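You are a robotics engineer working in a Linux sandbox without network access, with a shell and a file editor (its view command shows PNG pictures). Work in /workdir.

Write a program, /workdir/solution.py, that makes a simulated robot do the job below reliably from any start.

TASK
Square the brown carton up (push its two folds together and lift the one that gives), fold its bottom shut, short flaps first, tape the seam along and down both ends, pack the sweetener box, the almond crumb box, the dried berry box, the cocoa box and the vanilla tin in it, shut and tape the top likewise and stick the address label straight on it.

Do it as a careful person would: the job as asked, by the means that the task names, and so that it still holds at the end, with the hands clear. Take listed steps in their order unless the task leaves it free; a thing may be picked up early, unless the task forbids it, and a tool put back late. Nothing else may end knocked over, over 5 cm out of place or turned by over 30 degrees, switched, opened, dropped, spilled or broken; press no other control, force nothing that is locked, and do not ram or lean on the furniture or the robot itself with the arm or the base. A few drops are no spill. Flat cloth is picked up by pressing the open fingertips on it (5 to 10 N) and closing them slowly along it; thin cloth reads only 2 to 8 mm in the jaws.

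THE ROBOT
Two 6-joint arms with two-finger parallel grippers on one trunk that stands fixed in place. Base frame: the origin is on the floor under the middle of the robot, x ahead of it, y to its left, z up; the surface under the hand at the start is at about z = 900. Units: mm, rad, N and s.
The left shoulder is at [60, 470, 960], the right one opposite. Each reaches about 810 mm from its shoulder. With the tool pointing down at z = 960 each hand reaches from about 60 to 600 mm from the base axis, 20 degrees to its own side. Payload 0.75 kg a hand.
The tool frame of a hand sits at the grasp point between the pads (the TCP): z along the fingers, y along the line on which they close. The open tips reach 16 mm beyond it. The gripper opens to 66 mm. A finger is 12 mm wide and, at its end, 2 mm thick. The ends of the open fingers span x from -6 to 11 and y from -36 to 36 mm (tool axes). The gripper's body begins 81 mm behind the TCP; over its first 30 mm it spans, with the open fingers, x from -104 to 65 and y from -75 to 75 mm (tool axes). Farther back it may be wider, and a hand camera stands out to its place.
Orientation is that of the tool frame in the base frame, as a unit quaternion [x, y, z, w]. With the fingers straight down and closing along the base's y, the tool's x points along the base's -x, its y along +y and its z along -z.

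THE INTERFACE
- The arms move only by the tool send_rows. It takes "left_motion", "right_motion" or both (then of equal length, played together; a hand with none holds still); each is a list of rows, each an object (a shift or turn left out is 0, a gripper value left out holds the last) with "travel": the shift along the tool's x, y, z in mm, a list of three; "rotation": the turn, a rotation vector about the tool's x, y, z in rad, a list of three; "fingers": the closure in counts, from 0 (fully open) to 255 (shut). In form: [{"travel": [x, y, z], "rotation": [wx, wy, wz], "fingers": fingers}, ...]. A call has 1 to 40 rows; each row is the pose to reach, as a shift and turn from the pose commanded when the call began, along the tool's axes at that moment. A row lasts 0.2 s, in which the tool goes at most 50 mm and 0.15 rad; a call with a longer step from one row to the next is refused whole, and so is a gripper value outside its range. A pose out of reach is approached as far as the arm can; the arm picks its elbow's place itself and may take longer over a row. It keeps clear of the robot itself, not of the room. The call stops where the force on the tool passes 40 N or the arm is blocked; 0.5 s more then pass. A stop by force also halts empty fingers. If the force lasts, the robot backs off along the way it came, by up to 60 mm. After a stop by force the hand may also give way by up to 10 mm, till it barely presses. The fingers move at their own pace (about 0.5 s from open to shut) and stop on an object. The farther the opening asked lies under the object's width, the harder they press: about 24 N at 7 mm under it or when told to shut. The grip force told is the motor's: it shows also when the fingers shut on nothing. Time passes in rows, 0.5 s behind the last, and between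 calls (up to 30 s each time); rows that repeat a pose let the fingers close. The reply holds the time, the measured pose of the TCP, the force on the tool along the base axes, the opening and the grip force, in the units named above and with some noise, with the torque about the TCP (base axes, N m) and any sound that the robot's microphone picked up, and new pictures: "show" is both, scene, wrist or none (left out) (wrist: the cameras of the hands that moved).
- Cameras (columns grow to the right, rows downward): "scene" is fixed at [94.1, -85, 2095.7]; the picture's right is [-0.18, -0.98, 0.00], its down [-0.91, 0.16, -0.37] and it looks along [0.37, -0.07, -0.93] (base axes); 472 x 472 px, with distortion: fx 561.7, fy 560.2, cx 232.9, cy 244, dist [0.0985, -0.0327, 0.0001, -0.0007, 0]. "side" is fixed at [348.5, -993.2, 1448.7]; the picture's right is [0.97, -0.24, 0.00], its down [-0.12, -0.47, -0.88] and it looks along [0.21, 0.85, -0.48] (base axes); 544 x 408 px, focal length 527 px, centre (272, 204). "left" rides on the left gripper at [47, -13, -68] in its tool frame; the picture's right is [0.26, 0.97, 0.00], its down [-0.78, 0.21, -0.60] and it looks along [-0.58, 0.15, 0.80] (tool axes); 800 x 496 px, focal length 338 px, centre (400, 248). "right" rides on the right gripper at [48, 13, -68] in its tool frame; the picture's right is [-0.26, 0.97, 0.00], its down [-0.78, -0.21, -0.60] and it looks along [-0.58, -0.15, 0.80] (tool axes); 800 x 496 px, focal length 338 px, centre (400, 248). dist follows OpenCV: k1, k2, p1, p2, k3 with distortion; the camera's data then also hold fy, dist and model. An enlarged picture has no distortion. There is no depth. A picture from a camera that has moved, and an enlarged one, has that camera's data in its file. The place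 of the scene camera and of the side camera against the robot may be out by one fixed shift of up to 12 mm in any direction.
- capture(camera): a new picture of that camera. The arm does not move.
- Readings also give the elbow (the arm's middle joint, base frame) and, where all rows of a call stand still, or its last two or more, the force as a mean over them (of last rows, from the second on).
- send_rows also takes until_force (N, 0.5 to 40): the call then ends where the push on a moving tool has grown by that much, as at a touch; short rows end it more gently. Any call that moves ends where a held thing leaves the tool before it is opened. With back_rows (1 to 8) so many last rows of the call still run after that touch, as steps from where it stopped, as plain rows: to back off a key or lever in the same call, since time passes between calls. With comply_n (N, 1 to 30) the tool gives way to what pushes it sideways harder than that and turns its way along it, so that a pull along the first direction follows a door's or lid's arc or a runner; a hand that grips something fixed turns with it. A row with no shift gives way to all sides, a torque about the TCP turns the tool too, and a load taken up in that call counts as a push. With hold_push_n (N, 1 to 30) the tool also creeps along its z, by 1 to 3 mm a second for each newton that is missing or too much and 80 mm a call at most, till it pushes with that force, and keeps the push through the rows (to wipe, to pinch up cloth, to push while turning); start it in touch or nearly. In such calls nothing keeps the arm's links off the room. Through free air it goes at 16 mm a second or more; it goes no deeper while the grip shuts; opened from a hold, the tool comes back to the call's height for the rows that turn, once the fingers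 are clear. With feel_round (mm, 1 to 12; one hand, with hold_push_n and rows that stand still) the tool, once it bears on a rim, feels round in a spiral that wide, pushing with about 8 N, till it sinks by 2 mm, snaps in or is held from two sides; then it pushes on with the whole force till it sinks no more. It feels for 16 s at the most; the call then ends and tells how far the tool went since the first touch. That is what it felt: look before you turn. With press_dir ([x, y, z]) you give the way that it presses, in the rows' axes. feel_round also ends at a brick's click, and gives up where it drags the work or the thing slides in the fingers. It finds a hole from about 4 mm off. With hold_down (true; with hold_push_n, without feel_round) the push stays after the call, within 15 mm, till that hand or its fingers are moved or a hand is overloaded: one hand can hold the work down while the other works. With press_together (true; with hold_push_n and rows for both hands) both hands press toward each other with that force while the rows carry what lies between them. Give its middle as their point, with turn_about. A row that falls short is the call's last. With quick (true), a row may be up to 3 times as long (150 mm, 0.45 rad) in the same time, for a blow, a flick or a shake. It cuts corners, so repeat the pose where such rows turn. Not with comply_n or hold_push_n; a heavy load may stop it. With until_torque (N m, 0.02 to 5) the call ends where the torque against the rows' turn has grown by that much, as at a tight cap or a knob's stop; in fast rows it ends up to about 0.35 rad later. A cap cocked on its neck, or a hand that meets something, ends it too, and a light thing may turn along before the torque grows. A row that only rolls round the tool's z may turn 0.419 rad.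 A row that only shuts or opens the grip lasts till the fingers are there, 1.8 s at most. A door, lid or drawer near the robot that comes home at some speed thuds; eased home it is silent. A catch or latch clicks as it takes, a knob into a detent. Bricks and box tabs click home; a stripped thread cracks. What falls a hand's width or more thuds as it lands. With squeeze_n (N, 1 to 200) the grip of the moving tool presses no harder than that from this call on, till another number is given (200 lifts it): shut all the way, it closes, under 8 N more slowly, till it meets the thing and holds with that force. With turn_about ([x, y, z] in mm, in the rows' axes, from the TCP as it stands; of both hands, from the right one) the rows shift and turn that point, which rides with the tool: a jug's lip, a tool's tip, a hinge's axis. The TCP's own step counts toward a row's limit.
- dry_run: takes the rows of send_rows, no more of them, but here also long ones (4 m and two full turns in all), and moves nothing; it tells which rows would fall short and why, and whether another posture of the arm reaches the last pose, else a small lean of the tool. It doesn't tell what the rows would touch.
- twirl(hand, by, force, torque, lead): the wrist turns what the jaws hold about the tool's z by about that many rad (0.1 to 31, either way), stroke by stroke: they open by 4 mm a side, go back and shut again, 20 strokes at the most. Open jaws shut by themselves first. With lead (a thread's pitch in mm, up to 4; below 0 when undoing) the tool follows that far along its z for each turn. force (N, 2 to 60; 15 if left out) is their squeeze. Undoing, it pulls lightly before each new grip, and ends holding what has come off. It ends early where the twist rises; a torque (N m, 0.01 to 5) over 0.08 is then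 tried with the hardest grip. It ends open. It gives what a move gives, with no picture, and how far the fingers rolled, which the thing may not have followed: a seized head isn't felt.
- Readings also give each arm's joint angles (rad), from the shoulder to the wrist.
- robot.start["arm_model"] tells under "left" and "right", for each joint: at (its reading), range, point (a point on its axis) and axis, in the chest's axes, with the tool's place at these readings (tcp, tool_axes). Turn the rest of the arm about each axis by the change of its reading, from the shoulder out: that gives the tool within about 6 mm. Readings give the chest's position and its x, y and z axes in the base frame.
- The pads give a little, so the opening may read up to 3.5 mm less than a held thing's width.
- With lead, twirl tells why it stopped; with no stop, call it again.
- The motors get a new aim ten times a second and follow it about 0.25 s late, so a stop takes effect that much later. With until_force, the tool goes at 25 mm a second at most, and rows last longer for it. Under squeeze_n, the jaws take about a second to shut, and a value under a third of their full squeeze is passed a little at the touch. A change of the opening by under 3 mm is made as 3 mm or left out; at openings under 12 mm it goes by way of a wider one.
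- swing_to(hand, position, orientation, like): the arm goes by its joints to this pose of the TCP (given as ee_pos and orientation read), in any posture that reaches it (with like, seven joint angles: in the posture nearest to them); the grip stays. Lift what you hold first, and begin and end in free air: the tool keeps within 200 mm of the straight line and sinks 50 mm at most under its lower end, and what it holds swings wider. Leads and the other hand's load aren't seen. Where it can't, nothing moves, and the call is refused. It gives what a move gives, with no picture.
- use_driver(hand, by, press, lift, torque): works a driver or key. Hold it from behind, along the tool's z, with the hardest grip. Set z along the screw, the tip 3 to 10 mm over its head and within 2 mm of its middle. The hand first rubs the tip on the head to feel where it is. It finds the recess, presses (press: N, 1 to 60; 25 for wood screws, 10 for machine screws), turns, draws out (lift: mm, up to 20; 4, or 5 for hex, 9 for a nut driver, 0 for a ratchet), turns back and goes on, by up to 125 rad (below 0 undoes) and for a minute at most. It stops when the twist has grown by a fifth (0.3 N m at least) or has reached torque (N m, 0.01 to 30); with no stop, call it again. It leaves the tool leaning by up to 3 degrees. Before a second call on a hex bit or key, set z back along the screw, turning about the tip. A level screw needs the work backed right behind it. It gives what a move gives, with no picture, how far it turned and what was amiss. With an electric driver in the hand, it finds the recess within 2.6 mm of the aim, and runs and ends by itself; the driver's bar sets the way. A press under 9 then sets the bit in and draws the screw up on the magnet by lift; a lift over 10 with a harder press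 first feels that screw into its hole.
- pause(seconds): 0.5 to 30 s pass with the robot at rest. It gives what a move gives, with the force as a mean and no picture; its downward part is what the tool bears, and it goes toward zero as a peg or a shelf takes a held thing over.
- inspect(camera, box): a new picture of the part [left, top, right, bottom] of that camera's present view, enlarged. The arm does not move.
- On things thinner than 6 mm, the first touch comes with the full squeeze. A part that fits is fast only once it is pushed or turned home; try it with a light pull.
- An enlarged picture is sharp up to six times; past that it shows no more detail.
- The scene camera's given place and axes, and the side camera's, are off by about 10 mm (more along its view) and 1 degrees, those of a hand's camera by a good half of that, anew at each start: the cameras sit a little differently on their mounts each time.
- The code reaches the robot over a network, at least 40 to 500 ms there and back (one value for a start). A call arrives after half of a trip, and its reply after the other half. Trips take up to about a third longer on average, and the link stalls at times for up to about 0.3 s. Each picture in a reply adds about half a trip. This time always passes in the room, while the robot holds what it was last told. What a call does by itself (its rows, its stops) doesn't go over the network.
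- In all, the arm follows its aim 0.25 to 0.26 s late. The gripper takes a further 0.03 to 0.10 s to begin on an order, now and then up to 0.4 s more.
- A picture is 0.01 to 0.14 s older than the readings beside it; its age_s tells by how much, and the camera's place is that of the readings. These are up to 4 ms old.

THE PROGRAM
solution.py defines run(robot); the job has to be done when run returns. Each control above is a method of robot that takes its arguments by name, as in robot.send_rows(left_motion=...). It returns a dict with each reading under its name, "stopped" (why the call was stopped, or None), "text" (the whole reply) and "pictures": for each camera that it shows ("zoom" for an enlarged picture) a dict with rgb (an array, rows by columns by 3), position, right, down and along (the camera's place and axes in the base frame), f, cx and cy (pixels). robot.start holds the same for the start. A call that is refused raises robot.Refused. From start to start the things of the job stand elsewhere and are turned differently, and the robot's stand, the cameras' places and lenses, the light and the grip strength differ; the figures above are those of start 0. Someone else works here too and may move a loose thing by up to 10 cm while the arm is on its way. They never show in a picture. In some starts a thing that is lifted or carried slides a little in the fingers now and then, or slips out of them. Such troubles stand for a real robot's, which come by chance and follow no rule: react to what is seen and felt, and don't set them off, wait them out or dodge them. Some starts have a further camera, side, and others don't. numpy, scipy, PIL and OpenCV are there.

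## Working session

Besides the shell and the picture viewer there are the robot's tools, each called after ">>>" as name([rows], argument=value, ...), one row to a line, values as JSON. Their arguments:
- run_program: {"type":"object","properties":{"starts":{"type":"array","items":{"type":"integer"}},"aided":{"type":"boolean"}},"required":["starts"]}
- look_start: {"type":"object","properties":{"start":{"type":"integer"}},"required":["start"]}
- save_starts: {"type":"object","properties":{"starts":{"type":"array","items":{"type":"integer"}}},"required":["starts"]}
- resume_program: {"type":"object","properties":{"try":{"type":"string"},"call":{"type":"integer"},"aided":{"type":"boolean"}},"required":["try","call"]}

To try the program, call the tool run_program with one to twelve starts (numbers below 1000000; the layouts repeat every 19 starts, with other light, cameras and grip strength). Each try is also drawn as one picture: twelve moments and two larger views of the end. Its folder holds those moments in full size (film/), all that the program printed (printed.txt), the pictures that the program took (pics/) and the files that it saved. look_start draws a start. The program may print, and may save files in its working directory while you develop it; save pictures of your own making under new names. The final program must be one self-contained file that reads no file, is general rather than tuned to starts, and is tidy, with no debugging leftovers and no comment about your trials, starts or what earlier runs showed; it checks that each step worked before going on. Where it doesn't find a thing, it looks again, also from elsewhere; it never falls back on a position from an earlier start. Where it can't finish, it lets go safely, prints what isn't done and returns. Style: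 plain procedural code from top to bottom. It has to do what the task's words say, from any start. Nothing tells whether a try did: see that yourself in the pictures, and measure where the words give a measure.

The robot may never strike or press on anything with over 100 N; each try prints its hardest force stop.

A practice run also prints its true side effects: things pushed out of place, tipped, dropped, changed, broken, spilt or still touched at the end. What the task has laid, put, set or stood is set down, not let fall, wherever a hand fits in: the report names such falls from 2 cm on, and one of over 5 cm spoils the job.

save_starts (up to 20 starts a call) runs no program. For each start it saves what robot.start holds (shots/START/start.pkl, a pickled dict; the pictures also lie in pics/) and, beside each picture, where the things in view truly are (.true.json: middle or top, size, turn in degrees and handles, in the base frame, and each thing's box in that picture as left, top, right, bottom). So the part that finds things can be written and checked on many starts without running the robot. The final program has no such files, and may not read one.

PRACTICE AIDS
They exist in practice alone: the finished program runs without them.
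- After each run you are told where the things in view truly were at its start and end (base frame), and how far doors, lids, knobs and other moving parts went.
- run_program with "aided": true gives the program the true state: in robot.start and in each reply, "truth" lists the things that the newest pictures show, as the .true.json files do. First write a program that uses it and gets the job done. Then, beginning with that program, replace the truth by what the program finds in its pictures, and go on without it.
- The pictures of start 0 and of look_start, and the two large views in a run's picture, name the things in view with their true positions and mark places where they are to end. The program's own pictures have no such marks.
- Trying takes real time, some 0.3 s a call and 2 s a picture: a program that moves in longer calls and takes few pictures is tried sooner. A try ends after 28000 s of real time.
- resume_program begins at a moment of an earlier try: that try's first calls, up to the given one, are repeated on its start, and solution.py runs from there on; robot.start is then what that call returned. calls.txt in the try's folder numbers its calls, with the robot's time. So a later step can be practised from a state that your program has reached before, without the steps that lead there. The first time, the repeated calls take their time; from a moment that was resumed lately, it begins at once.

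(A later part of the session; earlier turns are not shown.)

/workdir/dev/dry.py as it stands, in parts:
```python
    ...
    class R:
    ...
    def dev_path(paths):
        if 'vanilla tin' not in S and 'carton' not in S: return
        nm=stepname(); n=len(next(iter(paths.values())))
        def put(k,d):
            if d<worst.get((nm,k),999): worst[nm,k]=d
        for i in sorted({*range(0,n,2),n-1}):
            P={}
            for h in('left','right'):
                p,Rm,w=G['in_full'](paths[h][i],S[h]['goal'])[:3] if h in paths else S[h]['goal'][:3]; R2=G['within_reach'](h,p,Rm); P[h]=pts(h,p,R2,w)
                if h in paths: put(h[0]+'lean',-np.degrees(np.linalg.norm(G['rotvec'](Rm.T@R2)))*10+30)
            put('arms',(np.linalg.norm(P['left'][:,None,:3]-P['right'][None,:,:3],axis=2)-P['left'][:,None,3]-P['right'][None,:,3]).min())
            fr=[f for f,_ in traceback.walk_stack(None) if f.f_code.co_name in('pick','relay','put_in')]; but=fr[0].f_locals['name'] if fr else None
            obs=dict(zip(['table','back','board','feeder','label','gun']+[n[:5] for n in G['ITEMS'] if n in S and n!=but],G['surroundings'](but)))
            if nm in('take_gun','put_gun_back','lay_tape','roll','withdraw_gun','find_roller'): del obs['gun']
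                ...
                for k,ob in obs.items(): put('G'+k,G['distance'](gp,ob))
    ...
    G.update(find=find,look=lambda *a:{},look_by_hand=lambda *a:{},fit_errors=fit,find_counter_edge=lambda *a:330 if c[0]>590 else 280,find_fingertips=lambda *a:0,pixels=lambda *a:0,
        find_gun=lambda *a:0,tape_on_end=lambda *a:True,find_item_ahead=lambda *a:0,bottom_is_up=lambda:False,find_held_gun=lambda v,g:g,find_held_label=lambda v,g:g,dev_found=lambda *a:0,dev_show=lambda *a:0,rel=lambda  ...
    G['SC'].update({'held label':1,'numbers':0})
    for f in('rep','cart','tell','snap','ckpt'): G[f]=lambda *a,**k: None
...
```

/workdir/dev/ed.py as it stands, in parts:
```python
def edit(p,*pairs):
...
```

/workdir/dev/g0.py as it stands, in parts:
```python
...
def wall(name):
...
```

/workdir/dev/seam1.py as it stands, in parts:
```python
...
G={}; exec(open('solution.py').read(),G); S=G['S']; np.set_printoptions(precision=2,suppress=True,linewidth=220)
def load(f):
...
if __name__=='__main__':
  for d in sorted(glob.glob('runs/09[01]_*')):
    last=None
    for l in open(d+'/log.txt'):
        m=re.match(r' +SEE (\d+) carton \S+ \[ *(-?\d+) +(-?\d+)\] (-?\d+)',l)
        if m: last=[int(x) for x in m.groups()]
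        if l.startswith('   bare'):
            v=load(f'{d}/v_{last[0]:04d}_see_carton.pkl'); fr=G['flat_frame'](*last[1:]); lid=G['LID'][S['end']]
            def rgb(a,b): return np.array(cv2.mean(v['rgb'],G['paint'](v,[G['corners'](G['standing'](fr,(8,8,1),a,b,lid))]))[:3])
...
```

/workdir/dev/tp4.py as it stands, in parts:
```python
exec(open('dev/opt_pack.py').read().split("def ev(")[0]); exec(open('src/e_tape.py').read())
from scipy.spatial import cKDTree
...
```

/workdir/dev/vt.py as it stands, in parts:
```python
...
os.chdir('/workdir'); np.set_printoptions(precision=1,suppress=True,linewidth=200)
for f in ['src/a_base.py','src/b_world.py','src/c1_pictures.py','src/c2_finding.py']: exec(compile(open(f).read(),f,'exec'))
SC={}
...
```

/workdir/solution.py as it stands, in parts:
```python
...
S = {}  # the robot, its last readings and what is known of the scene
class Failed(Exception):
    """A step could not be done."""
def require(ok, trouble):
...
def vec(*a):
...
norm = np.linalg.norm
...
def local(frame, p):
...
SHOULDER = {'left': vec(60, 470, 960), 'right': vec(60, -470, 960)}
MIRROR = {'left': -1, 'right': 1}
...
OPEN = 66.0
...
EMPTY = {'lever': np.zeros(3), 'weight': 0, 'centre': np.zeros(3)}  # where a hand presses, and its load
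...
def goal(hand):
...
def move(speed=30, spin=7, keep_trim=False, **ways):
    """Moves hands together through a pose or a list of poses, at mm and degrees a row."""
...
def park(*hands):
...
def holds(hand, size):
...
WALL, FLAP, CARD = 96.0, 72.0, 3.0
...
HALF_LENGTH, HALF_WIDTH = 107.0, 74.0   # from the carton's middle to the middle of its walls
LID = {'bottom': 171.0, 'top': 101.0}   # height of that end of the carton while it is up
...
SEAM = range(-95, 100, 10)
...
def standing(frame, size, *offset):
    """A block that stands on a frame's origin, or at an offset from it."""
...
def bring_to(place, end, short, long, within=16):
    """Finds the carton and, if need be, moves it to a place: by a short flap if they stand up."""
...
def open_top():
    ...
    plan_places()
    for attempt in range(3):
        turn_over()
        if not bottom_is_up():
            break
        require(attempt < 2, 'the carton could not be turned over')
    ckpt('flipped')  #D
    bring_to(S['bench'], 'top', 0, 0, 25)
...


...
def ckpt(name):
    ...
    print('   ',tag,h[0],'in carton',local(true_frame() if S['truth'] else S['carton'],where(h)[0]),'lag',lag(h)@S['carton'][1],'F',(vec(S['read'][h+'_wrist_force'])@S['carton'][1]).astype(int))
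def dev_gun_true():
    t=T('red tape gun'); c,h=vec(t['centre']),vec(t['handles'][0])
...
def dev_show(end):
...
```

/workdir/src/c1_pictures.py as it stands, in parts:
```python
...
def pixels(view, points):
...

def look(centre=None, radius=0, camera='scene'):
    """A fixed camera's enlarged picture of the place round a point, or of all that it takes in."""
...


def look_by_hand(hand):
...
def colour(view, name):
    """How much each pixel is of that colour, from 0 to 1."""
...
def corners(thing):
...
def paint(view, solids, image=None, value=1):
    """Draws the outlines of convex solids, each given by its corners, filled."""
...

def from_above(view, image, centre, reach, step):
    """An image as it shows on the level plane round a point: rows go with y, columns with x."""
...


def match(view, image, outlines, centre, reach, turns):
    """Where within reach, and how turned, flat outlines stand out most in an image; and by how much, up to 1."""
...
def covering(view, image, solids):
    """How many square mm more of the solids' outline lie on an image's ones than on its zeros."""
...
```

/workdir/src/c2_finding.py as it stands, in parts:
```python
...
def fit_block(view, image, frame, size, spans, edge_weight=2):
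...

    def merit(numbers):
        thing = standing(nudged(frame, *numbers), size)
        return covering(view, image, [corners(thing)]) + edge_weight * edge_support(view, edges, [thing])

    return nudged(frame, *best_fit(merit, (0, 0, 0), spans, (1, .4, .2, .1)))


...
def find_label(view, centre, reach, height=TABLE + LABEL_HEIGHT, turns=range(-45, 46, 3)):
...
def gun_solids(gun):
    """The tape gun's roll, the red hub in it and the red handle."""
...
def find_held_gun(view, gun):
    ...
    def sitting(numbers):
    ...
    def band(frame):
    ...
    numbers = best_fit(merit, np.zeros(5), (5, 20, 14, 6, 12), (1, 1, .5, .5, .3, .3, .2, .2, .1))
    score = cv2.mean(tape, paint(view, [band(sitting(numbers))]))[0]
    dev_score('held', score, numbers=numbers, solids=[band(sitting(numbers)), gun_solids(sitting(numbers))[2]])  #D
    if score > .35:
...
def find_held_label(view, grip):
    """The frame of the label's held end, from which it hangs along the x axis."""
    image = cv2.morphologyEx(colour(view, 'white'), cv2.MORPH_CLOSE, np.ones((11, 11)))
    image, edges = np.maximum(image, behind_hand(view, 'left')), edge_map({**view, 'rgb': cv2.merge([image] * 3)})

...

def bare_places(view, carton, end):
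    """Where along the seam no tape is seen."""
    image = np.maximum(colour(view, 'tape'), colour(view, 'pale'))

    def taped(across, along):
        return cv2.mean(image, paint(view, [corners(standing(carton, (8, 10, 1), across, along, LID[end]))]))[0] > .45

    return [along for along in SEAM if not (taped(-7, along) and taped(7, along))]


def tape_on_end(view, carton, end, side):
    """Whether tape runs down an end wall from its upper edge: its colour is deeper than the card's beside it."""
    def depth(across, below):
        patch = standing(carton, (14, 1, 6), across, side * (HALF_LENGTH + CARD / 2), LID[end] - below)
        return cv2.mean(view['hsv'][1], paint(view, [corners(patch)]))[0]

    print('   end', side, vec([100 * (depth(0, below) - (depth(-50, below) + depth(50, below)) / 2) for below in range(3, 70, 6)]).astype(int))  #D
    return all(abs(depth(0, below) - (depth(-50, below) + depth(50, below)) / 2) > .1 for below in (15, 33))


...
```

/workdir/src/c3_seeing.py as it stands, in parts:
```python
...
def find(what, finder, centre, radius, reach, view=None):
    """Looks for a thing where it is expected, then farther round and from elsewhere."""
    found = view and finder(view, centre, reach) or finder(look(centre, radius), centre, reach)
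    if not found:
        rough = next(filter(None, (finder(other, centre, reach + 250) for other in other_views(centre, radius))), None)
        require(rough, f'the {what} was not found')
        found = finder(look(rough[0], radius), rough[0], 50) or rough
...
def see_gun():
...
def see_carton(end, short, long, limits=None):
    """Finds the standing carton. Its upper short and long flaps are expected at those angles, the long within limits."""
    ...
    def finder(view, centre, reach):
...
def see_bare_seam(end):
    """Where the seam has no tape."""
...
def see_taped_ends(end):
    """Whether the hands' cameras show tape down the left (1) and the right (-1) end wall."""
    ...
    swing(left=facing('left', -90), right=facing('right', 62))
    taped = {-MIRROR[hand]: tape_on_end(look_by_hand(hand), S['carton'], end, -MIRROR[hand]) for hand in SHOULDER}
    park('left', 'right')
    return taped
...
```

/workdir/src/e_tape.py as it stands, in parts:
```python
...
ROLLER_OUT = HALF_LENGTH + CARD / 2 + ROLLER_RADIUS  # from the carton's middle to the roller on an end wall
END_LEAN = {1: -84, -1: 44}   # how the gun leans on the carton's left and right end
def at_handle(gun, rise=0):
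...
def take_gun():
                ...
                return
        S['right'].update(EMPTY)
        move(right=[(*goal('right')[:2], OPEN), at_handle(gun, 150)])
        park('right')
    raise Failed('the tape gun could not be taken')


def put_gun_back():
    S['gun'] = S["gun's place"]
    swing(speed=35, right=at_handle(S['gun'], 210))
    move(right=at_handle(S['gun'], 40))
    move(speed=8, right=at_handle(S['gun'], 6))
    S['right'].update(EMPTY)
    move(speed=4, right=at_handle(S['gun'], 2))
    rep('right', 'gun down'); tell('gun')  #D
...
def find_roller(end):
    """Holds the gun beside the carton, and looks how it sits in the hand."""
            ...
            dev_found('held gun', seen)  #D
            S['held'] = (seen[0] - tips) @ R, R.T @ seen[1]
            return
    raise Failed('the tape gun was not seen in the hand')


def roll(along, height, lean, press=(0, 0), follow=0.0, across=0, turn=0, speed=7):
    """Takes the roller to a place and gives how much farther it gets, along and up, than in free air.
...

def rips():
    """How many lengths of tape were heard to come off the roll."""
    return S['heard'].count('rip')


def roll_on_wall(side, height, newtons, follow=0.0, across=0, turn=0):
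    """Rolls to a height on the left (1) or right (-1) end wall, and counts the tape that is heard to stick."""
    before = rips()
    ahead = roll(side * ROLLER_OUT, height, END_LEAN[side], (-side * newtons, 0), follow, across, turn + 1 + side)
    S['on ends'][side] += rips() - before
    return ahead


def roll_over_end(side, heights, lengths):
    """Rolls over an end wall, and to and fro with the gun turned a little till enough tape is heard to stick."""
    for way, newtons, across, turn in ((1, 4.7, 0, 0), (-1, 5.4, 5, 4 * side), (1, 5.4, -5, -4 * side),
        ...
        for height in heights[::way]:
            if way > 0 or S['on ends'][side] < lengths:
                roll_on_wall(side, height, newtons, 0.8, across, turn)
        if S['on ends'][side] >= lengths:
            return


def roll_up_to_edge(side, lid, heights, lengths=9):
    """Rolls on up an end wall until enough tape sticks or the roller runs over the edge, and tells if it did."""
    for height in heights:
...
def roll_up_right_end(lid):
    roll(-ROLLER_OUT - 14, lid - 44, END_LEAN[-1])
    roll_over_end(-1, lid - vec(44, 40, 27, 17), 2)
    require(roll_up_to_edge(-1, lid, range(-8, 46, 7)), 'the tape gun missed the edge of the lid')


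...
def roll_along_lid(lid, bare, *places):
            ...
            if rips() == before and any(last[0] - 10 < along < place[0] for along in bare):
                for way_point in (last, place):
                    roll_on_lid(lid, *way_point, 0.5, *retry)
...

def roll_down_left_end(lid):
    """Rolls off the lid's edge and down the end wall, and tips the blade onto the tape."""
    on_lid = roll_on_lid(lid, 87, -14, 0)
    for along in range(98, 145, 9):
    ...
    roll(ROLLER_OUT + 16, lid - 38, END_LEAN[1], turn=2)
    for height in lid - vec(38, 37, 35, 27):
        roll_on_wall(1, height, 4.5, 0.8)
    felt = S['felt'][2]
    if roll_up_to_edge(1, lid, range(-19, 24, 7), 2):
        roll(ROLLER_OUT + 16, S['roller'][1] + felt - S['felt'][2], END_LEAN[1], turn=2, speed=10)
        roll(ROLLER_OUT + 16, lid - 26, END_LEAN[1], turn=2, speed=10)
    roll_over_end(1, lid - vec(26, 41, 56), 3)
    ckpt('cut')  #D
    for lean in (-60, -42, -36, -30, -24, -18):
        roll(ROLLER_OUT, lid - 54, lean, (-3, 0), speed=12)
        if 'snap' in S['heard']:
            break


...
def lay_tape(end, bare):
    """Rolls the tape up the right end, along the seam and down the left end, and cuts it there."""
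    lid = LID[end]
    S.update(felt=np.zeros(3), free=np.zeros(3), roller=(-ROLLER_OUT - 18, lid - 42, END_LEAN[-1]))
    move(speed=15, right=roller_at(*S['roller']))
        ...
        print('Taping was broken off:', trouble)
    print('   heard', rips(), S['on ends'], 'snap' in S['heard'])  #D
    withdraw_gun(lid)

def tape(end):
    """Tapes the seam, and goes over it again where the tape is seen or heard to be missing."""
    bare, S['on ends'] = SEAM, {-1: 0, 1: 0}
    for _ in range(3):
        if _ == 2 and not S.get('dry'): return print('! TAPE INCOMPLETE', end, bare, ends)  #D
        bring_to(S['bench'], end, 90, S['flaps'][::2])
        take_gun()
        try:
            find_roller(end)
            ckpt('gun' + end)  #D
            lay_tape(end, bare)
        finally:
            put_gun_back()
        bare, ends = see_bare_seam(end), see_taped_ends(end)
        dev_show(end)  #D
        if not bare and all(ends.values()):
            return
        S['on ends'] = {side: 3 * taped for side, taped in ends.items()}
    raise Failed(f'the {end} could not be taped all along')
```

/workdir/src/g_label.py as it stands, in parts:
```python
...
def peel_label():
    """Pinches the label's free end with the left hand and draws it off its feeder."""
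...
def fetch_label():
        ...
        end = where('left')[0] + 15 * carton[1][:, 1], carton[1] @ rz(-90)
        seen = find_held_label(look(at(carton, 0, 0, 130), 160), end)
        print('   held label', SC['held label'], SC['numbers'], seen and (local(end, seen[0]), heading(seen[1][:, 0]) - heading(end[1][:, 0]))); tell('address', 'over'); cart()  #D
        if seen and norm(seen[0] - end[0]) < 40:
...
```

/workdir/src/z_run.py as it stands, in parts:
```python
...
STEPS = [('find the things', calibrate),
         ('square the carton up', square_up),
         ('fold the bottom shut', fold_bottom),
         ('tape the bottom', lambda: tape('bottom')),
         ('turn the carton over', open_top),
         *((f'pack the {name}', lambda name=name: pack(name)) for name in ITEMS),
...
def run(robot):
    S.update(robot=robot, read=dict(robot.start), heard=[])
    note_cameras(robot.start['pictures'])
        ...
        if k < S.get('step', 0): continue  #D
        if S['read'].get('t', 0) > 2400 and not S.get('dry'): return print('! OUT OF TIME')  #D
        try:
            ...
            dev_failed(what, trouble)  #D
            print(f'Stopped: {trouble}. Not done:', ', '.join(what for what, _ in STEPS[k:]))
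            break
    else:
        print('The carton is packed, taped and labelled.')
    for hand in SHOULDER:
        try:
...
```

View /workdir/pics/m.png

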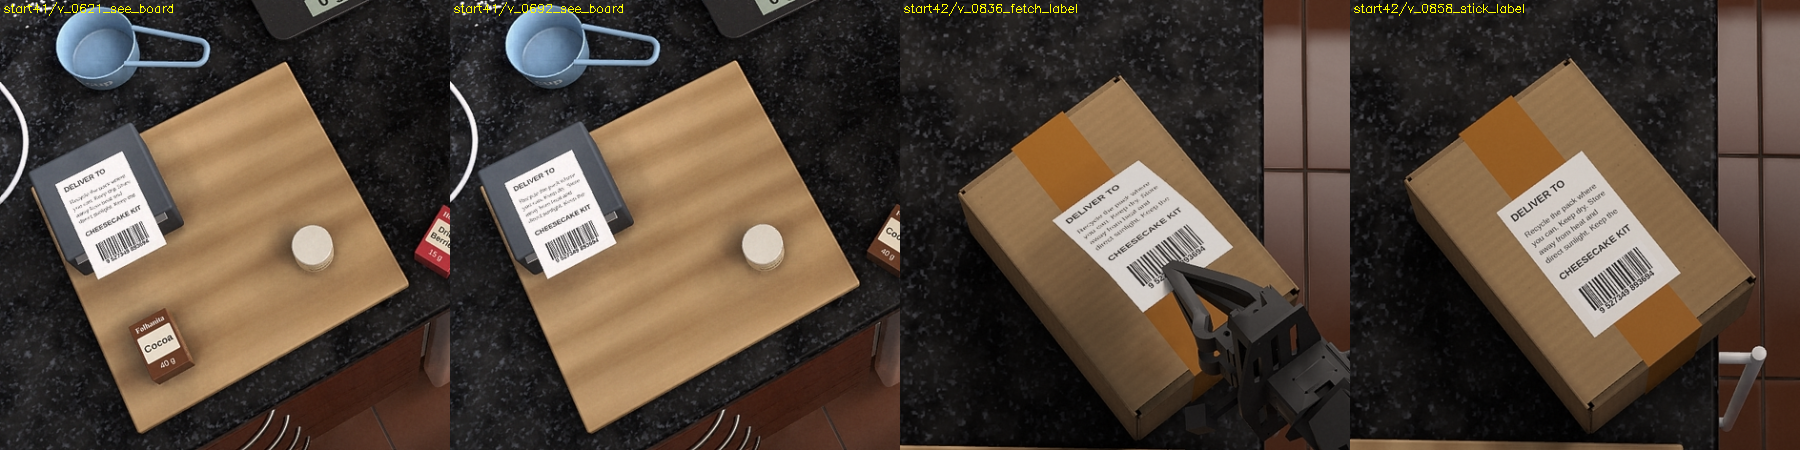

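```bash
cd /workdir; cat > /tmp/e3.py <<'EOF'
exec(open('dev/ed.py').read())
edit('c1_pictures.py',
("""def look(centre=None""","""def well_inside(view, point):
    \"\"\"Whether a small thing at a point shows whole in a picture.\"\"\"
    half = vec(view['rgb'].shape[1::-1]) / 2
    return (np.abs(pixels(view, point) - half) < half - 65 * view['f'] / norm(point - view['eye'])).all()


def look(centre=None"""),
("""def from_above(""","""def mean_over(view, image, thing):
    return vec(cv2.mean(image, paint(view, [corners(thing)])))


def from_above("""))
edit('c2_finding.py',
("""    def merit(numbers):
        frame = sitting(numbers)
        plate = covering(view, tape, [band(frame)[::2]]) if local(frame, view['eye'])[2] < -24 else 0
        return (covering(view, tape, [band(frame)]) - plate + covering(view, red, gun_solids(frame)[2:])
                - 25 * norm(numbers / (2, 8, 4, 2, 4))**2)
""","""    def plate(frame):
        return [band(frame)[::2]] if local(frame, view['eye'])[2] < -24 else []

    def merit(numbers):
        frame = sitting(numbers)
        hidden = covering(view, tape, plate(frame)) if plate(frame) else 0
        return (covering(view, tape, [band(frame)]) - hidden + covering(view, red, gun_solids(frame)[2:])
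                - 25 * norm(numbers / (2, 8, 4, 2, 4))**2)
"""),
("""    score = cv2.mean(tape, paint(view, [band(sitting(numbers))]))[0]
""","""    score = cv2.mean(tape, paint(view, plate(sitting(numbers)), paint(view, [band(sitting(numbers))]), 0))[0]
"""),
("""    image = cv2.morphologyEx(colour(view, 'white'), cv2.MORPH_CLOSE, np.ones((11, 11)))
""","""    image = cv2.morphologyEx(colour(view, 'pale'), cv2.MORPH_CLOSE, np.ones((11, 11)))
"""),
("""    \"\"\"Where along the seam no tape is seen.\"\"\"
    image = np.maximum(colour(view, 'tape'), colour(view, 'pale'))

    def taped(across, along):
        return cv2.mean(image, paint(view, [corners(standing(carton, (8, 10, 1), across, along, LID[end]))]))[0] > .45

    return [along for along in SEAM if not (taped(-7, along) and taped(7, along))]
""","""    \"\"\"Where along the seam no tape is seen: it is redder than the card beside it, or brighter where it glares.\"\"\"
    def glow(across, along):
        red, green = sum(mean_over(view, view['rgb'], standing(carton, (8, 8, 1), x, along, LID[end]))
                         for x in (-across, across))[:2]
        return red**2 / (green + .01)

    return [along for along in SEAM if glow(9, along) < 1.13 * glow(45, along)]
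"""),
("""    \"\"\"Whether tape runs down an end wall from its upper edge: its colour is deeper than the card's beside it.\"\"\"
    def depth(across, below):
        patch = standing(carton, (14, 1, 6), across, side * (HALF_LENGTH + CARD / 2), LID[end] - below)
        return cv2.mean(view['hsv'][1], paint(view, [corners(patch)]))[0]
""","""    \"\"\"How far down from its upper edge an end wall is taped: the tape's colour is deeper than the card's.\"\"\"
    def depth(across, below):
        patch = standing(carton, (14, 1, 6), across, side * (HALF_LENGTH + CARD / 2), LID[end] - below)
        return mean_over(view, view['hsv'][1], patch)[0]

    def taped(below):
        return abs(depth(0, below) - (depth(-50, below) + depth(50, below)) / 2) > .1
"""),
("""    return all(abs(depth(0, below) - (depth(-50, below) + depth(50, below)) / 2) > .1 for below in (15, 33))
""","""    return max(itertools.takewhile(taped, (15, 30, 52)), default=0)
"""))
edit('c3_seeing.py',
("""    found = view and finder(view, centre, reach) or finder(look(centre, radius), centre, reach)
""","""    found = view and finder(view, centre, reach)
    if not (found and well_inside(view, found[0])):
        found = finder(look(found[0] if found else centre, radius), centre, reach)
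"""),
("""    \"\"\"Whether the hands' cameras show tape down the left (1) and the right (-1) end wall.\"\"\"""",
"""    \"\"\"How far down both end walls the hands' cameras show tape.\"\"\""""),
("""    taped = {-MIRROR[hand]: tape_on_end(look_by_hand(hand), S['carton'], end, -MIRROR[hand]) for hand in SHOULDER}
""","""    taped = min(tape_on_end(look_by_hand(hand), S['carton'], end, -MIRROR[hand]) for hand in SHOULDER)
"""))
edit('e_tape.py',
("""        S['right'].update(EMPTY)
        move(right=[(*goal('right')[:2], OPEN), at_handle(gun, 150)])
        park('right')
""","""        slipped = S['right']['weight']
        S['right'].update(EMPTY)
        move(right=[(*goal('right')[:2], OPEN), at_handle(gun, 150)])
        park('right')
        if slipped:
            see_gun()
"""),
("""def put_gun_back():
""","""def put_gun_back():
    if not holds('right', 25):
        S['right'].update(EMPTY)
        park('right')
        see_gun()
        return
"""),
("""    \"\"\"Holds the gun beside the carton, and looks how it sits in the hand.\"\"\"""",
"""    \"\"\"Holds the gun beside the carton and looks how it sits in the hand; tells whether it is seen there.\"\"\""""),
("""R.T @ seen[1]
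            return
    raise Failed('the tape gun was not seen in the hand')
""","""R.T @ seen[1]
            return holds('right', 25)
    return False
"""),
("""def rips():
    \"\"\"How many lengths of tape were heard to come off the roll.\"\"\"
    return S['heard'].count('rip')
""","""def rips():
    \"\"\"How many lengths of tape were heard to come off the roll, as they do when the roller sticks them down.\"\"\"
    return S['heard'].count('rip')


def snaps():
    return S['heard'].count('snap')
"""),
("""    \"\"\"Rolls to a height on the left (1) or right (-1) end wall, and counts the tape that is heard to stick.\"\"\"
    before = rips()
    ahead = roll(side * ROLLER_OUT, height, END_LEAN[side], (-side * newtons, 0), follow, across, turn + 1 + side)
    S['on ends'][side] += rips() - before
    return ahead
""","""    \"\"\"Rolls to a height on the left (1) or right (-1) end wall.\"\"\"
    return roll(side * ROLLER_OUT, height, END_LEAN[side], (-side * newtons, 0), follow, across, turn + 1 + side)
"""),
("""def roll_over_end(side, heights, lengths):
    \"\"\"Rolls over an end wall, and to and fro with the gun turned a little till enough tape is heard to stick.\"\"\"""",
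"""def roll_over_end(side, heights, enough):
    \"\"\"Rolls over an end wall, and to and fro with the gun turned a little till enough rips are heard.\"\"\""""),
("if way > 0 or S['on ends'][side] < lengths:","if way > 0 or rips() < enough:"),
("""        if S['on ends'][side] >= lengths:
            return
""","""        if rips() >= enough:
            return
"""),
("""def roll_up_to_edge(side, lid, heights, lengths=9):
    \"\"\"Rolls on up an end wall until enough tape sticks or the roller runs over the edge, and tells if it did.\"\"\"""",
"""def roll_up_to_edge(side, lid, heights, enough=np.inf):
    \"\"\"Rolls on up an end wall until enough rips are heard or the roller runs over the edge, and tells if it did.\"\"\""""),
("""        if S['on ends'][side] >= lengths:
            break
""","""        if rips() >= enough:
            break
"""),
("""    roll(-ROLLER_OUT - 14, lid - 44, END_LEAN[-1])
    roll_over_end(-1, lid - vec(44, 40, 27, 17), 2)
    require(roll_up_to_edge(-1, lid, range(-8, 46, 7)), 'the tape gun missed the edge of the lid')
""","""    roll(-ROLLER_OUT - 14, lid - 48, END_LEAN[-1])
    roll_over_end(-1, lid - vec(48, 45, 33, 22), 1)
    require(roll_up_to_edge(-1, lid, range(-12, 46, 7)), 'the tape gun missed the edge of the lid')
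"""),
("for way_point in (last, place):","for way_point in ((max(last[0] - 12, -85), last[1]), place):"),
("""    for height in lid - vec(38, 37, 35, 27):
        roll_on_wall(1, height, 4.5, 0.8)
    felt = S['felt'][2]
    if roll_up_to_edge(1, lid, range(-19, 24, 7), 2):
""","""    before, felt = rips() - snaps(), S['felt'][2]
    for height in lid - vec(38, 37, 35, 27):
        roll_on_wall(1, height, 4.5, 0.8)
    if roll_up_to_edge(1, lid, range(-19, 24, 7), before + snaps() + 2):
"""),
("""    roll_over_end(1, lid - vec(26, 41, 56), 3)
    ckpt('cut')  #D
    for lean in (-60, -42, -36, -30, -24, -18):
        roll(ROLLER_OUT, lid - 54, lean, (-3, 0), speed=12)
        if 'snap' in S['heard']:
            break
""","""    enough = rips() + 2
    for height in lid - vec(25, 38):
        roll_on_wall(1, height, 4.7, 0.8)
    roll_over_end(1, lid - vec(50, 60), enough)
    ckpt('cut')  #D


def cut_tape(lid):
    \"\"\"Tips the blade onto the tape.\"\"\"
    before = snaps()
    for lean in (-60, -42, -36, -30, -24, -18):
        roll(ROLLER_OUT, lid - 56, lean, (-3, 0), speed=12)
        if snaps() > before:
            break
"""),
("""    \"\"\"Rolls off the lid's edge and down the end wall, and tips the blade onto the tape.\"\"\"""",
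"""    \"\"\"Rolls off the lid's edge, feels for the end wall, and rolls up to the edge and down again.\"\"\""""),
("""        roll_down_left_end(lid)
""","""        roll_down_left_end(lid)
        cut_tape(lid)
"""),
("roller=(-ROLLER_OUT - 18, lid - 42, END_LEAN[-1]))","roller=(-ROLLER_OUT - 18, lid - 46, END_LEAN[-1]))"),
("print('   heard', rips(), S['on ends'], 'snap' in S['heard'])","print('   heard', rips(), snaps())"))
s=open('src/e_tape.py').read(); i=s.index('def tape(end):')
s=s[:i]+'''def tape(end):
    """Tapes the seam and both ends, and goes over them again where tape is seen to be missing."""
    bare = SEAM
    for wanted in (50, 30, 30):
        bring_to(S['bench'], end, 90, S['flaps'][::2])
        take_gun()
        try:
            if find_roller(end):
                ckpt('gun' + end)  #D
                lay_tape(end, bare)
        finally:
            put_gun_back()
        bare, down_the_ends = see_bare_seam(end), see_taped_ends(end)
        dev_show(end)  #D
        if not bare and down_the_ends >= wanted:
            return
        if wanted == 30 and not S.get('dry'): return print('! TAPE INCOMPLETE', end, bare, down_the_ends)  #D
    require(len(bare) < 5, f'the {end} could not be taped')
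    S['left undone'].append(f'tape the {end} without a gap')
'''
open('src/e_tape.py','w').write(s)
edit('g_label.py',
("""    for _ in range(3):
        carton = see_carton('top', 90, 90)
        peel_label()
""","""    for attempt in range(3):
        carton = see_carton('top', 90, 90)
        off_its_feeder = attempt and not find_label(look(S['label'][0], 170), S['label'][0], 110)
        if not off_its_feeder:
            peel_label()
"""),
("160), end)\n","160), end) or off_its_feeder and end\n"))
edit('z_run.py',
("S.update(robot=robot, read=dict(robot.start), heard=[])","S.update({'robot': robot, 'read': dict(robot.start), 'heard': [], 'left undone': []})"),
("""            print(f'Stopped: {trouble}. Not done:', ', '.join(what for what, _ in STEPS[k:]))
            break
    else:
        print('The carton is packed, taped and labelled.')
""","""            print(f'Stopped: {trouble}.')
            S['left undone'] += [what for what, _ in STEPS[k:]]
            break
    print('Not done: ' + ', '.join(S['left undone']) if S['left undone'] else 'The carton is packed, taped and labelled.')
"""),
("> 2400 and","> 2250 and"))
EOF
python3 /tmp/e3.py; sed -i "s/tape_on_end=lambda \*a:True/tape_on_end=lambda *a:52/; s/G\['see_bare_seam'\]=.*/G['see_bare_seam']=lambda e:[]/" dev/dry.py; python3 dev/build.py dev; grep -n '^UNTIL' solution.py
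cat > dev/chk1.py <<'EOF'
import sys; sys.path.insert(0,'dev')
from seam1 import *
for d in sorted(glob.glob('runs/09[01]_*')):
    last=None
    for l in open(d+'/log.txt'):
        m=re.match(r' +SEE (\d+) carton \S+ \[ *(-?\d+) +(-?\d+)\] (-?\d+)',l)
        if m: last=[int(x) for x in m.groups()]
        if l.startswith('   bare'):
            v=load(f'{d}/v_{last[0]:04d}_see_carton.pkl'); print(d[7:],G['bare_places'](v,G['flat_frame'](*last[1:]),S['end']),end='; ')
print()
for f in sorted(glob.glob('runs/09*/v_*find_roller.pkl')):
    v=load(f); tips,R=G['where']('right'); gun=tips+R@S['held'][0],R@S['held'][1]; seen=G['find_held_gun'](v,gun)
    S['now']=S.get('now') or S['truth']
    try: g=G['dev_gun_true'](); e=((G['at'](seen,*G['ROLLER'])-G['at'](g,*G['ROLLER']))@S['carton'][1]).round()
    except Exception as x: e=repr(x)[:30]
    print(f[7:23],G['SC']['held'],e,end='; ')
print()
v=load('runs/090_start42/v_0836_fetch_label.pkl'); c=S['carton']; end=G['where']('left')[0]+15*c[1][:,1],c[1]@G['rz'](-90); seen=G['find_held_label'](v,end); print(G['SC']['held label'],G['SC']['numbers'])
for f in ('0790_see_item','0789_see_board'):
    v=load(f'runs/090_start38/v_{f}.pkl'); print(G['find_item']('vanilla tin',v,S['vanilla tin'][0],125),G['SC']['vanilla tin'])
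for f in sorted(glob.glob('runs/091*/v_*see_taped*')):
    v=load(f); print(G['tape_on_end'](v,S['carton'],S['end'],-G['MIRROR'][pickle.load(open(f,'rb'))['cam']]))
EOF
python3 dev/chk1.py 2>&1 | grep -v '^   end'
```

```text
2615:UNTIL=None
0_start38 []; 0_start38 []; 0_start38 []; 0_start41 [-95]; 0_start41 []; 0_start41 []; 0_start42 []; 0_start42 []; 0_start43 []; 0_start44 []; 0_start44 []; 0_start44 []; 0_start46 []; 0_start46 []; 0_start48 [-95, -85, -75]; 0_start50 []; 0_start51 []; 0_start51 []; 1_start38 []; 1_start40 []; 1_start45 [-65, -55]; 1_start45 []; 
0_start38/v_0267 0.9 [ 1. -4. -5.]; 0_start38/v_0371 0.88 [ 0. -6. -8.]; 0_start38/v_0919 0.91 [ 3. -4. -5.]; 0_start41/v_0254 0.89 [2. 0. 1.]; 0_start41/v_0355 0.92 [ 3. -1. -1.]; 0_start41/v_0914 0.91 [ 5. -3. -5.]; 0_start42/v_0218 0.8 [ 2. -4. -1.]; 0_start42/v_0763 0.85 [ 4. -2.  1.]; 0_start43/v_0212 0.89 [ 1. -1.  1.]; 0_start44/v_0222 0.92 [ 3. -1. -4.]; 0_start44/v_0312 0.94 [ 4. -1. -4.]; 0_start44/v_0930 0.9 [2. 0. 8.]; 0_start46/v_0230 0.93 [ 2. -5. -5.]; 0_start46/v_0329 0.93 [ 2. -5. -6.]; 0_start48/v_0207 0.76 [1. 2. 3.]; 0_start48/v_0285 0.73 [ 0. -5. -7.]; 0_start50/v_0226 0.86 [-1.  2.  0.]; 0_start51/v_0221 0.88 [ 6.  0. -1.]; 0_start51/v_0328 0.88 [4. 3. 3.]; 1_start38/v_0263 0.92 [-0. -2. -1.]; 1_start39/v_0203 0.54 [12.  1.  5.]; 1_start39/v_0205 0.57 [ 4. -5. -9.]; 1_start40/v_0214 0.91 [ 3. -3. -6.]; 1_start45/v_0248 0.53 [17.  9. 21.]; 1_start45/v_0250 0.59 [ 6.  1. 12.]; 1_start45/v_0338 0.53 [14.  5. 18.]; 1_start45/v_0340 0.58 [ 5. -0.  6.]; 
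0.86 [ 7.6  -2.42  0.18 29.88 -0.76]
(array([ 466.05, -108.27,  900.  ]), array([[1., 0., 0.],
       [0., 1., 0.],
       [0., 0., 1.]])) 0.64
(array([ 465.51, -108.17,  900.  ]), array([[1., 0., 0.],
       [0., 1., 0.],
       [0., 0., 1.]])) 0.64
52
52
30
52
52
52
52
52
```

```bash
cd /workdir && wc -l src/*.py && grep -n "0.35\|\.35" src/e_tape.py src/c3_seeing.py | head -20
```

```text
   459 src/a_base.py
    81 src/b_world.py
   198 src/c1_pictures.py
   314 src/c2_finding.py
   246 src/c3_seeing.py
   540 src/d_steps.py
   298 src/e_tape.py
   239 src/f_pack.py
    81 src/g_label.py
    49 src/z_run.py
  2505 total
```

```bash
cd /workdir && cat src/e_tape.py
```

```text
# ---------------------------------------------------------------- taping

GRIP = aim(0, 46, 180)                             # the right hand's axes in the gun's frame
UPRIGHT = vec([0, 0, -1], [0, -1, 0], [-1, 0, 0])  # the upright gun's axes in the carton's frame
HOLDING_FORCE = 21.0
ROLLER_OUT = HALF_LENGTH + CARD / 2 + ROLLER_RADIUS  # from the carton's middle to the roller on an end wall
END_LEAN = {1: -84, -1: 44}   # how the gun leans on the carton's left and right end


def at_handle(gun, rise=0):
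    return at(gun, *HANDLE) + rise * UP, gun[1] @ GRIP


def graspable(gun):
    """The gun's frame, turned about the handle as far as the wrist's range demands."""
    for turn in (0, -4, 4, -8, 8, -12, 12, -16, 16):
        turned = at(gun, *HANDLE) - gun[1] @ rz(turn) @ HANDLE, gun[1] @ rz(turn)
        if all(reachable('right', *at_handle(turned, rise)) for rise in (0, 150, 210)):
            return turned
    raise Failed('the tape gun is out of reach')


def take_gun():
    for _ in range(5):
        last, lying = S['gun'], see_gun()
        moved = norm(lying[0] - last[0]) > 38 or abs(heading(lying[1][:, 0]) - heading(last[1][:, 0])) > 14
        S['gun'] = gun = graspable(lying)
        if moved or "gun's place" not in S:
            S["gun's place"] = gun
        swing(right=(*at_handle(gun, 150), OPEN))
        move(right=at_handle(gun, 55))
        settle('right')
        if still_there(lying, find_gun(look_by_hand('right'), lying[0], 60), (24, 15)):
            move(speed=12, right=at_handle(gun))
            settle('right')
            jaws('right', 0)
        rep('right', 'gun'); tell('gun')  #D
        if holds('right', 22.5):
            S['right'].update(lever=GRIP.T @ (ROLLER - HANDLE), centre=GRIP.T @ (ROLL / 2 - HANDLE), weight=GUN_WEIGHT)
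            move(speed=20, right=at_handle(gun, 150))
            rep('right', 'lifted'); tell('gun')  #D
            if holds('right', 22.5):
                return
        slipped = S['right']['weight']
        S['right'].update(EMPTY)
        move(right=[(*goal('right')[:2], OPEN), at_handle(gun, 150)])
        park('right')
        if slipped:
            see_gun()
    raise Failed('the tape gun could not be taken')


def put_gun_back():
    if not holds('right', 25):
        S['right'].update(EMPTY)
        park('right')
        see_gun()
        return
    S['gun'] = S["gun's place"]
    swing(speed=35, right=at_handle(S['gun'], 210))
    move(right=at_handle(S['gun'], 40))
    move(speed=8, right=at_handle(S['gun'], 6))
    S['right'].update(EMPTY)
    move(speed=4, right=at_handle(S['gun'], 2))
    rep('right', 'gun down'); tell('gun')  #D
    jaws('right', OPEN)
    move(speed=20, right=at_handle(S['gun'], 150))
    tell('gun', 'left')  #D
    park('right')


def roller_at(along, height, lean, press=(0, 0), across=0, turn=0):
    """The right hand with the gun's roller at a place in the carton's frame, pressing along and up.

    The gun gives in the fingers under that force, so the hand turns on by as much.
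    Where the arm is too short, the gun leans about the roller.
    """
    force, axes = vec(0, *press), S['carton'][1] @ rz(turn)
    moment = np.cross(rx(lean) @ UPRIGHT @ (ROLLER - HANDLE), force)[0]
    roller, R = at(S['carton'], across, along, height), axes @ rx(lean + moment * GUN_GIVE) @ UPRIGHT @ S['held'][1].T
    arm = -axes @ rx(lean) @ UPRIGHT @ S['held'][1].T @ at(S['held'], *ROLLER)
    while stretch('right', roller + arm, R) > REACH - 2:
        nearer = rot(.005 * unit(np.cross(arm - HAND * R[:, 2], SHOULDER['right'] - roller)))
        arm, R = nearer @ arm, nearer @ R
    return roller + arm, R, 0, axes @ force


def find_roller(end):
    """Holds the gun beside the carton and looks how it sits in the hand; tells whether it is seen there."""
    S['held'] = -GRIP.T @ HANDLE, GRIP.T
    swing(speed=35, right=roller_at(-220, LID[end] + 70, 10))
    for along, height, lean in ((-165, -20, END_LEAN[-1]), (-190, 20, 55)):
        move(right=roller_at(along, LID[end] + height, lean))
        tips, R = where('right')
        gun = tips + R @ S['held'][0], R @ S['held'][1]
        seen = find_held_gun(look(at(gun, 70, -10, 0), 190), gun)
        if seen:
            dev_found('held gun', seen)  #D
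            S['held'] = (seen[0] - tips) @ R, R.T @ seen[1]
            return holds('right', 25)
    return False


def roll(along, height, lean, press=(0, 0), follow=0.0, across=0, turn=0, speed=7):
    """Takes the roller to a place and gives how much farther it gets, along and up, than in free air.

    By the share to follow, the later places shift to where the pressed surface is felt to be.
    """
    S['roller'] = along, height, lean
    across, along, height = S['felt'] - S['free'] + (across + norm(press) * 0.7, along, height)
    move(speed=speed, spin=5, keep_trim=True, right=roller_at(along, height, lean, press, across, turn))
    ahead = lag('right') @ S['carton'][1] - S['free']
    dev_roller((*S['roller'], press, turn, S['felt'], S['free']))  #D
    require(holds('right', 25), 'the tape gun slipped')
    require(norm(ahead) < 30, 'the tape gun is caught')
    if not any(press):
        S['free'] = S['free'] + np.clip(ahead, -6, 6)
    elif follow:
        direction = unit(vec(0, *press))
        S['felt'] = S['felt'] + follow * direction * np.clip(ahead @ direction, -9, 9)
    return ahead[1:]


def rips():
    """How many lengths of tape were heard to come off the roll, as they do when the roller sticks them down."""
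    return S['heard'].count('rip')


def snaps():
    return S['heard'].count('snap')


def roll_on_wall(side, height, newtons, follow=0.0, across=0, turn=0):
    """Rolls to a height on the left (1) or right (-1) end wall."""
    return roll(side * ROLLER_OUT, height, END_LEAN[side], (-side * newtons, 0), follow, across, turn + 1 + side)


def roll_over_end(side, heights, enough):
    """Rolls over an end wall, and to and fro with the gun turned a little till enough rips are heard."""
    for way, newtons, across, turn in ((1, 4.7, 0, 0), (-1, 5.4, 5, 4 * side), (1, 5.4, -5, -4 * side),
                                       (-1, 6, 9, 0), (1, 6, 0, 8 * side)):
        for height in heights[::way]:
            if way > 0 or rips() < enough:
                roll_on_wall(side, height, newtons, 0.8, across, turn)
        if rips() >= enough:
            return


def roll_up_to_edge(side, lid, heights, enough=np.inf):
    """Rolls on up an end wall until enough rips are heard or the roller runs over the edge, and tells if it did."""
    for height in heights:
        if rips() >= enough:
            break
        ahead = roll_on_wall(side, lid + height, 4.5)
        if -side * ahead[0] > 9:
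            S['felt'][2] += np.clip(height + ahead[1] - ROLLER_RADIUS - 4, -20, 25)
            return True
    return False


def roll_up_right_end(lid):
    roll(-ROLLER_OUT - 14, lid - 48, END_LEAN[-1])
    roll_over_end(-1, lid - vec(48, 45, 33, 22), 1)
    require(roll_up_to_edge(-1, lid, range(-12, 46, 7)), 'the tape gun missed the edge of the lid')


def roll_on_lid(lid, along, lean, follow=1.0, across=0, harder=0):
    return roll(along, lid + ROLLER_RADIUS, lean, (0, -np.interp(lean, (10, 30), (6, 4.5)) - harder), follow, across)


def roll_along_lid(lid, bare, *places):
    """Rolls from the first place through the others, and goes back where a bare part isn't heard to take tape."""
    across = harder = 0
    for last, place in zip(places, places[1:]):
        before = rips()
        roll_on_lid(lid, *place, 1, across, harder)
        for retry in ((across, 1.3), (8, 1.3), (-8, 1.3)):
            if rips() == before and any(last[0] - 10 < along < place[0] for along in bare):
                for way_point in ((max(last[0] - 12, -85), last[1]), place):
                    roll_on_lid(lid, *way_point, 0.5, *retry)
                if rips() > before:
                    across, harder = retry


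def roll_down_left_end(lid):
    """Rolls off the lid's edge, feels for the end wall, and rolls up to the edge and down again."""
    on_lid = roll_on_lid(lid, 87, -14, 0)
    for along in range(98, 145, 9):
        ahead = roll_on_lid(lid, along, -14, 0)
        if (ahead - on_lid) @ (1, -1) > 5.5:
            S['felt'][1] += np.clip(along + ahead[0] + 3 - ROLLER_OUT, -18, 22)
            break
    ckpt('edge')  #D
    roll(ROLLER_OUT + 12, lid + 4, -35, speed=10)
    roll(ROLLER_OUT + 18, lid - 16, END_LEAN[1], speed=10)
    roll(ROLLER_OUT + 16, lid - 38, END_LEAN[1], turn=2)
    before, felt = rips() - snaps(), S['felt'][2]
    for height in lid - vec(38, 37, 35, 27):
        roll_on_wall(1, height, 4.5, 0.8)
    if roll_up_to_edge(1, lid, range(-19, 24, 7), before + snaps() + 2):
        roll(ROLLER_OUT + 16, S['roller'][1] + felt - S['felt'][2], END_LEAN[1], turn=2, speed=10)
        roll(ROLLER_OUT + 16, lid - 26, END_LEAN[1], turn=2, speed=10)
    enough = rips() + 2
    for height in lid - vec(25, 38):
        roll_on_wall(1, height, 4.7, 0.8)
    roll_over_end(1, lid - vec(50, 60), enough)
    ckpt('cut')  #D


def cut_tape(lid):
    """Tips the blade onto the tape."""
    before = snaps()
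    for lean in (-60, -42, -36, -30, -24, -18):
        roll(ROLLER_OUT, lid - 56, lean, (-3, 0), speed=12)
        if snaps() > before:
            break


def withdraw_gun(lid):
    """Takes the gun off the carton and away to the right, and then the left hand."""
    along, height, lean = S['roller']
    if abs(along) >= ROLLER_OUT:
        along = np.sign(along) * (ROLLER_OUT + 25) + S['felt'][1]
        move(speed=8, keep_trim=True, right=roller_at(along, height + S['felt'][2], lean))
    move(speed=20, right=[roller_at(along, lid + 45, -48 if along > 90 else lean, across=-25 * (along > 0)),
                          roller_at(min(along, -60), lid + 70, 0), roller_at(-220, lid + 70, 10)])
    move(speed=12, left=[(where('left')[0], *goal('left')[1:3]), back_off('left', 30, 12), back_off('left', 45, 50)])
    cart('taped')  #D
    park('left')


def hold_seam(end):
    """Presses both long flaps shut near the left end, with a finger of the left hand on each."""
    point, R = at(S['carton'], 0, 72, LID[end]), S['carton'][1] @ aim(-90, 33)
    swing(left=above('left', (point, R, 56), 100))
    move(speed=15, left=(point + 58 * UP, R))
    settle('left', within=3)
    move(speed=7, left=[(point + 36 * UP, R), (point + 5 * UP, R, 56, -9 * UP), (point + 8 * UP, R, 36, -12 * UP)])
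    press_down('left', HOLDING_FORCE)
    rel('left', 'seam'); cart()  #D


def hold_far_flap(end):
    """Moves the left hand out of the gun's way, to press on the far flap."""
    point, R = at(S['carton'], 58, 60, LID[end] + 3), S['carton'][1] @ aim(-134, 31)
    move(speed=12, left=[(where('left')[0], *goal('left')[1:3]), (where('left')[0] + 25 * UP, goal('left')[1], 24)])
    cart('let go')  #D
    move(speed=20, spin=8, left=[(at(S['carton'], 30, 95, LID[end] + 35), S['carton'][1] @ aim(-105, 35)),
                                 (point + 20 * UP, R)])
    settle('left', within=3)
    move(speed=7, left=[(point + 4 * UP, R), (point + 4 * UP, R, 24, -8 * UP)])
    press_down('left', HOLDING_FORCE - 4)
    rel('left', 'far flap'); cart()  #D


def lay_tape(end, bare):
    """Rolls the tape up the right end, along the seam and down the left end, and cuts it there."""
    lid = LID[end]
    S.update(felt=np.zeros(3), free=np.zeros(3), roller=(-ROLLER_OUT - 18, lid - 46, END_LEAN[-1]))
    move(speed=15, right=roller_at(*S['roller']))
    settle('right', within=3)
    hold_seam(end)
    ckpt('hover' + end)  #D
    S['heard'].clear()
    try:
        roll_up_right_end(lid)
        roll(-78, lid + ROLLER_RADIUS + 14, 32)
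        roll_on_lid(lid, -76, 30)
        roll_along_lid(lid, bare, (-76, 30), (-47, 18), (-17, 6), (13, 0))
        hold_far_flap(end)
        roll_along_lid(lid, bare, (13, 0), (37, -6), (61, -10), (84, -14))
        roll_down_left_end(lid)
        cut_tape(lid)
    except Failed as trouble:
        print('Taping was broken off:', trouble)
    print('   heard', rips(), snaps())  #D
    withdraw_gun(lid)


def tape(end):
    """Tapes the seam and both ends, and goes over them again where tape is seen to be missing."""
    bare = SEAM
    for wanted in (50, 30, 30):
        bring_to(S['bench'], end, 90, S['flaps'][::2])
        take_gun()
        try:
            if find_roller(end):
                ckpt('gun' + end)  #D
                lay_tape(end, bare)
        finally:
            put_gun_back()
        bare, down_the_ends = see_bare_seam(end), see_taped_ends(end)
        dev_show(end)  #D
        if not bare and down_the_ends >= wanted:
            return
        if wanted == 30 and not S.get('dry'): return print('! TAPE INCOMPLETE', end, bare, down_the_ends)  #D
    require(len(bare) < 5, f'the {end} could not be taped')
    S['left undone'].append(f'tape the {end} without a gap')
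```

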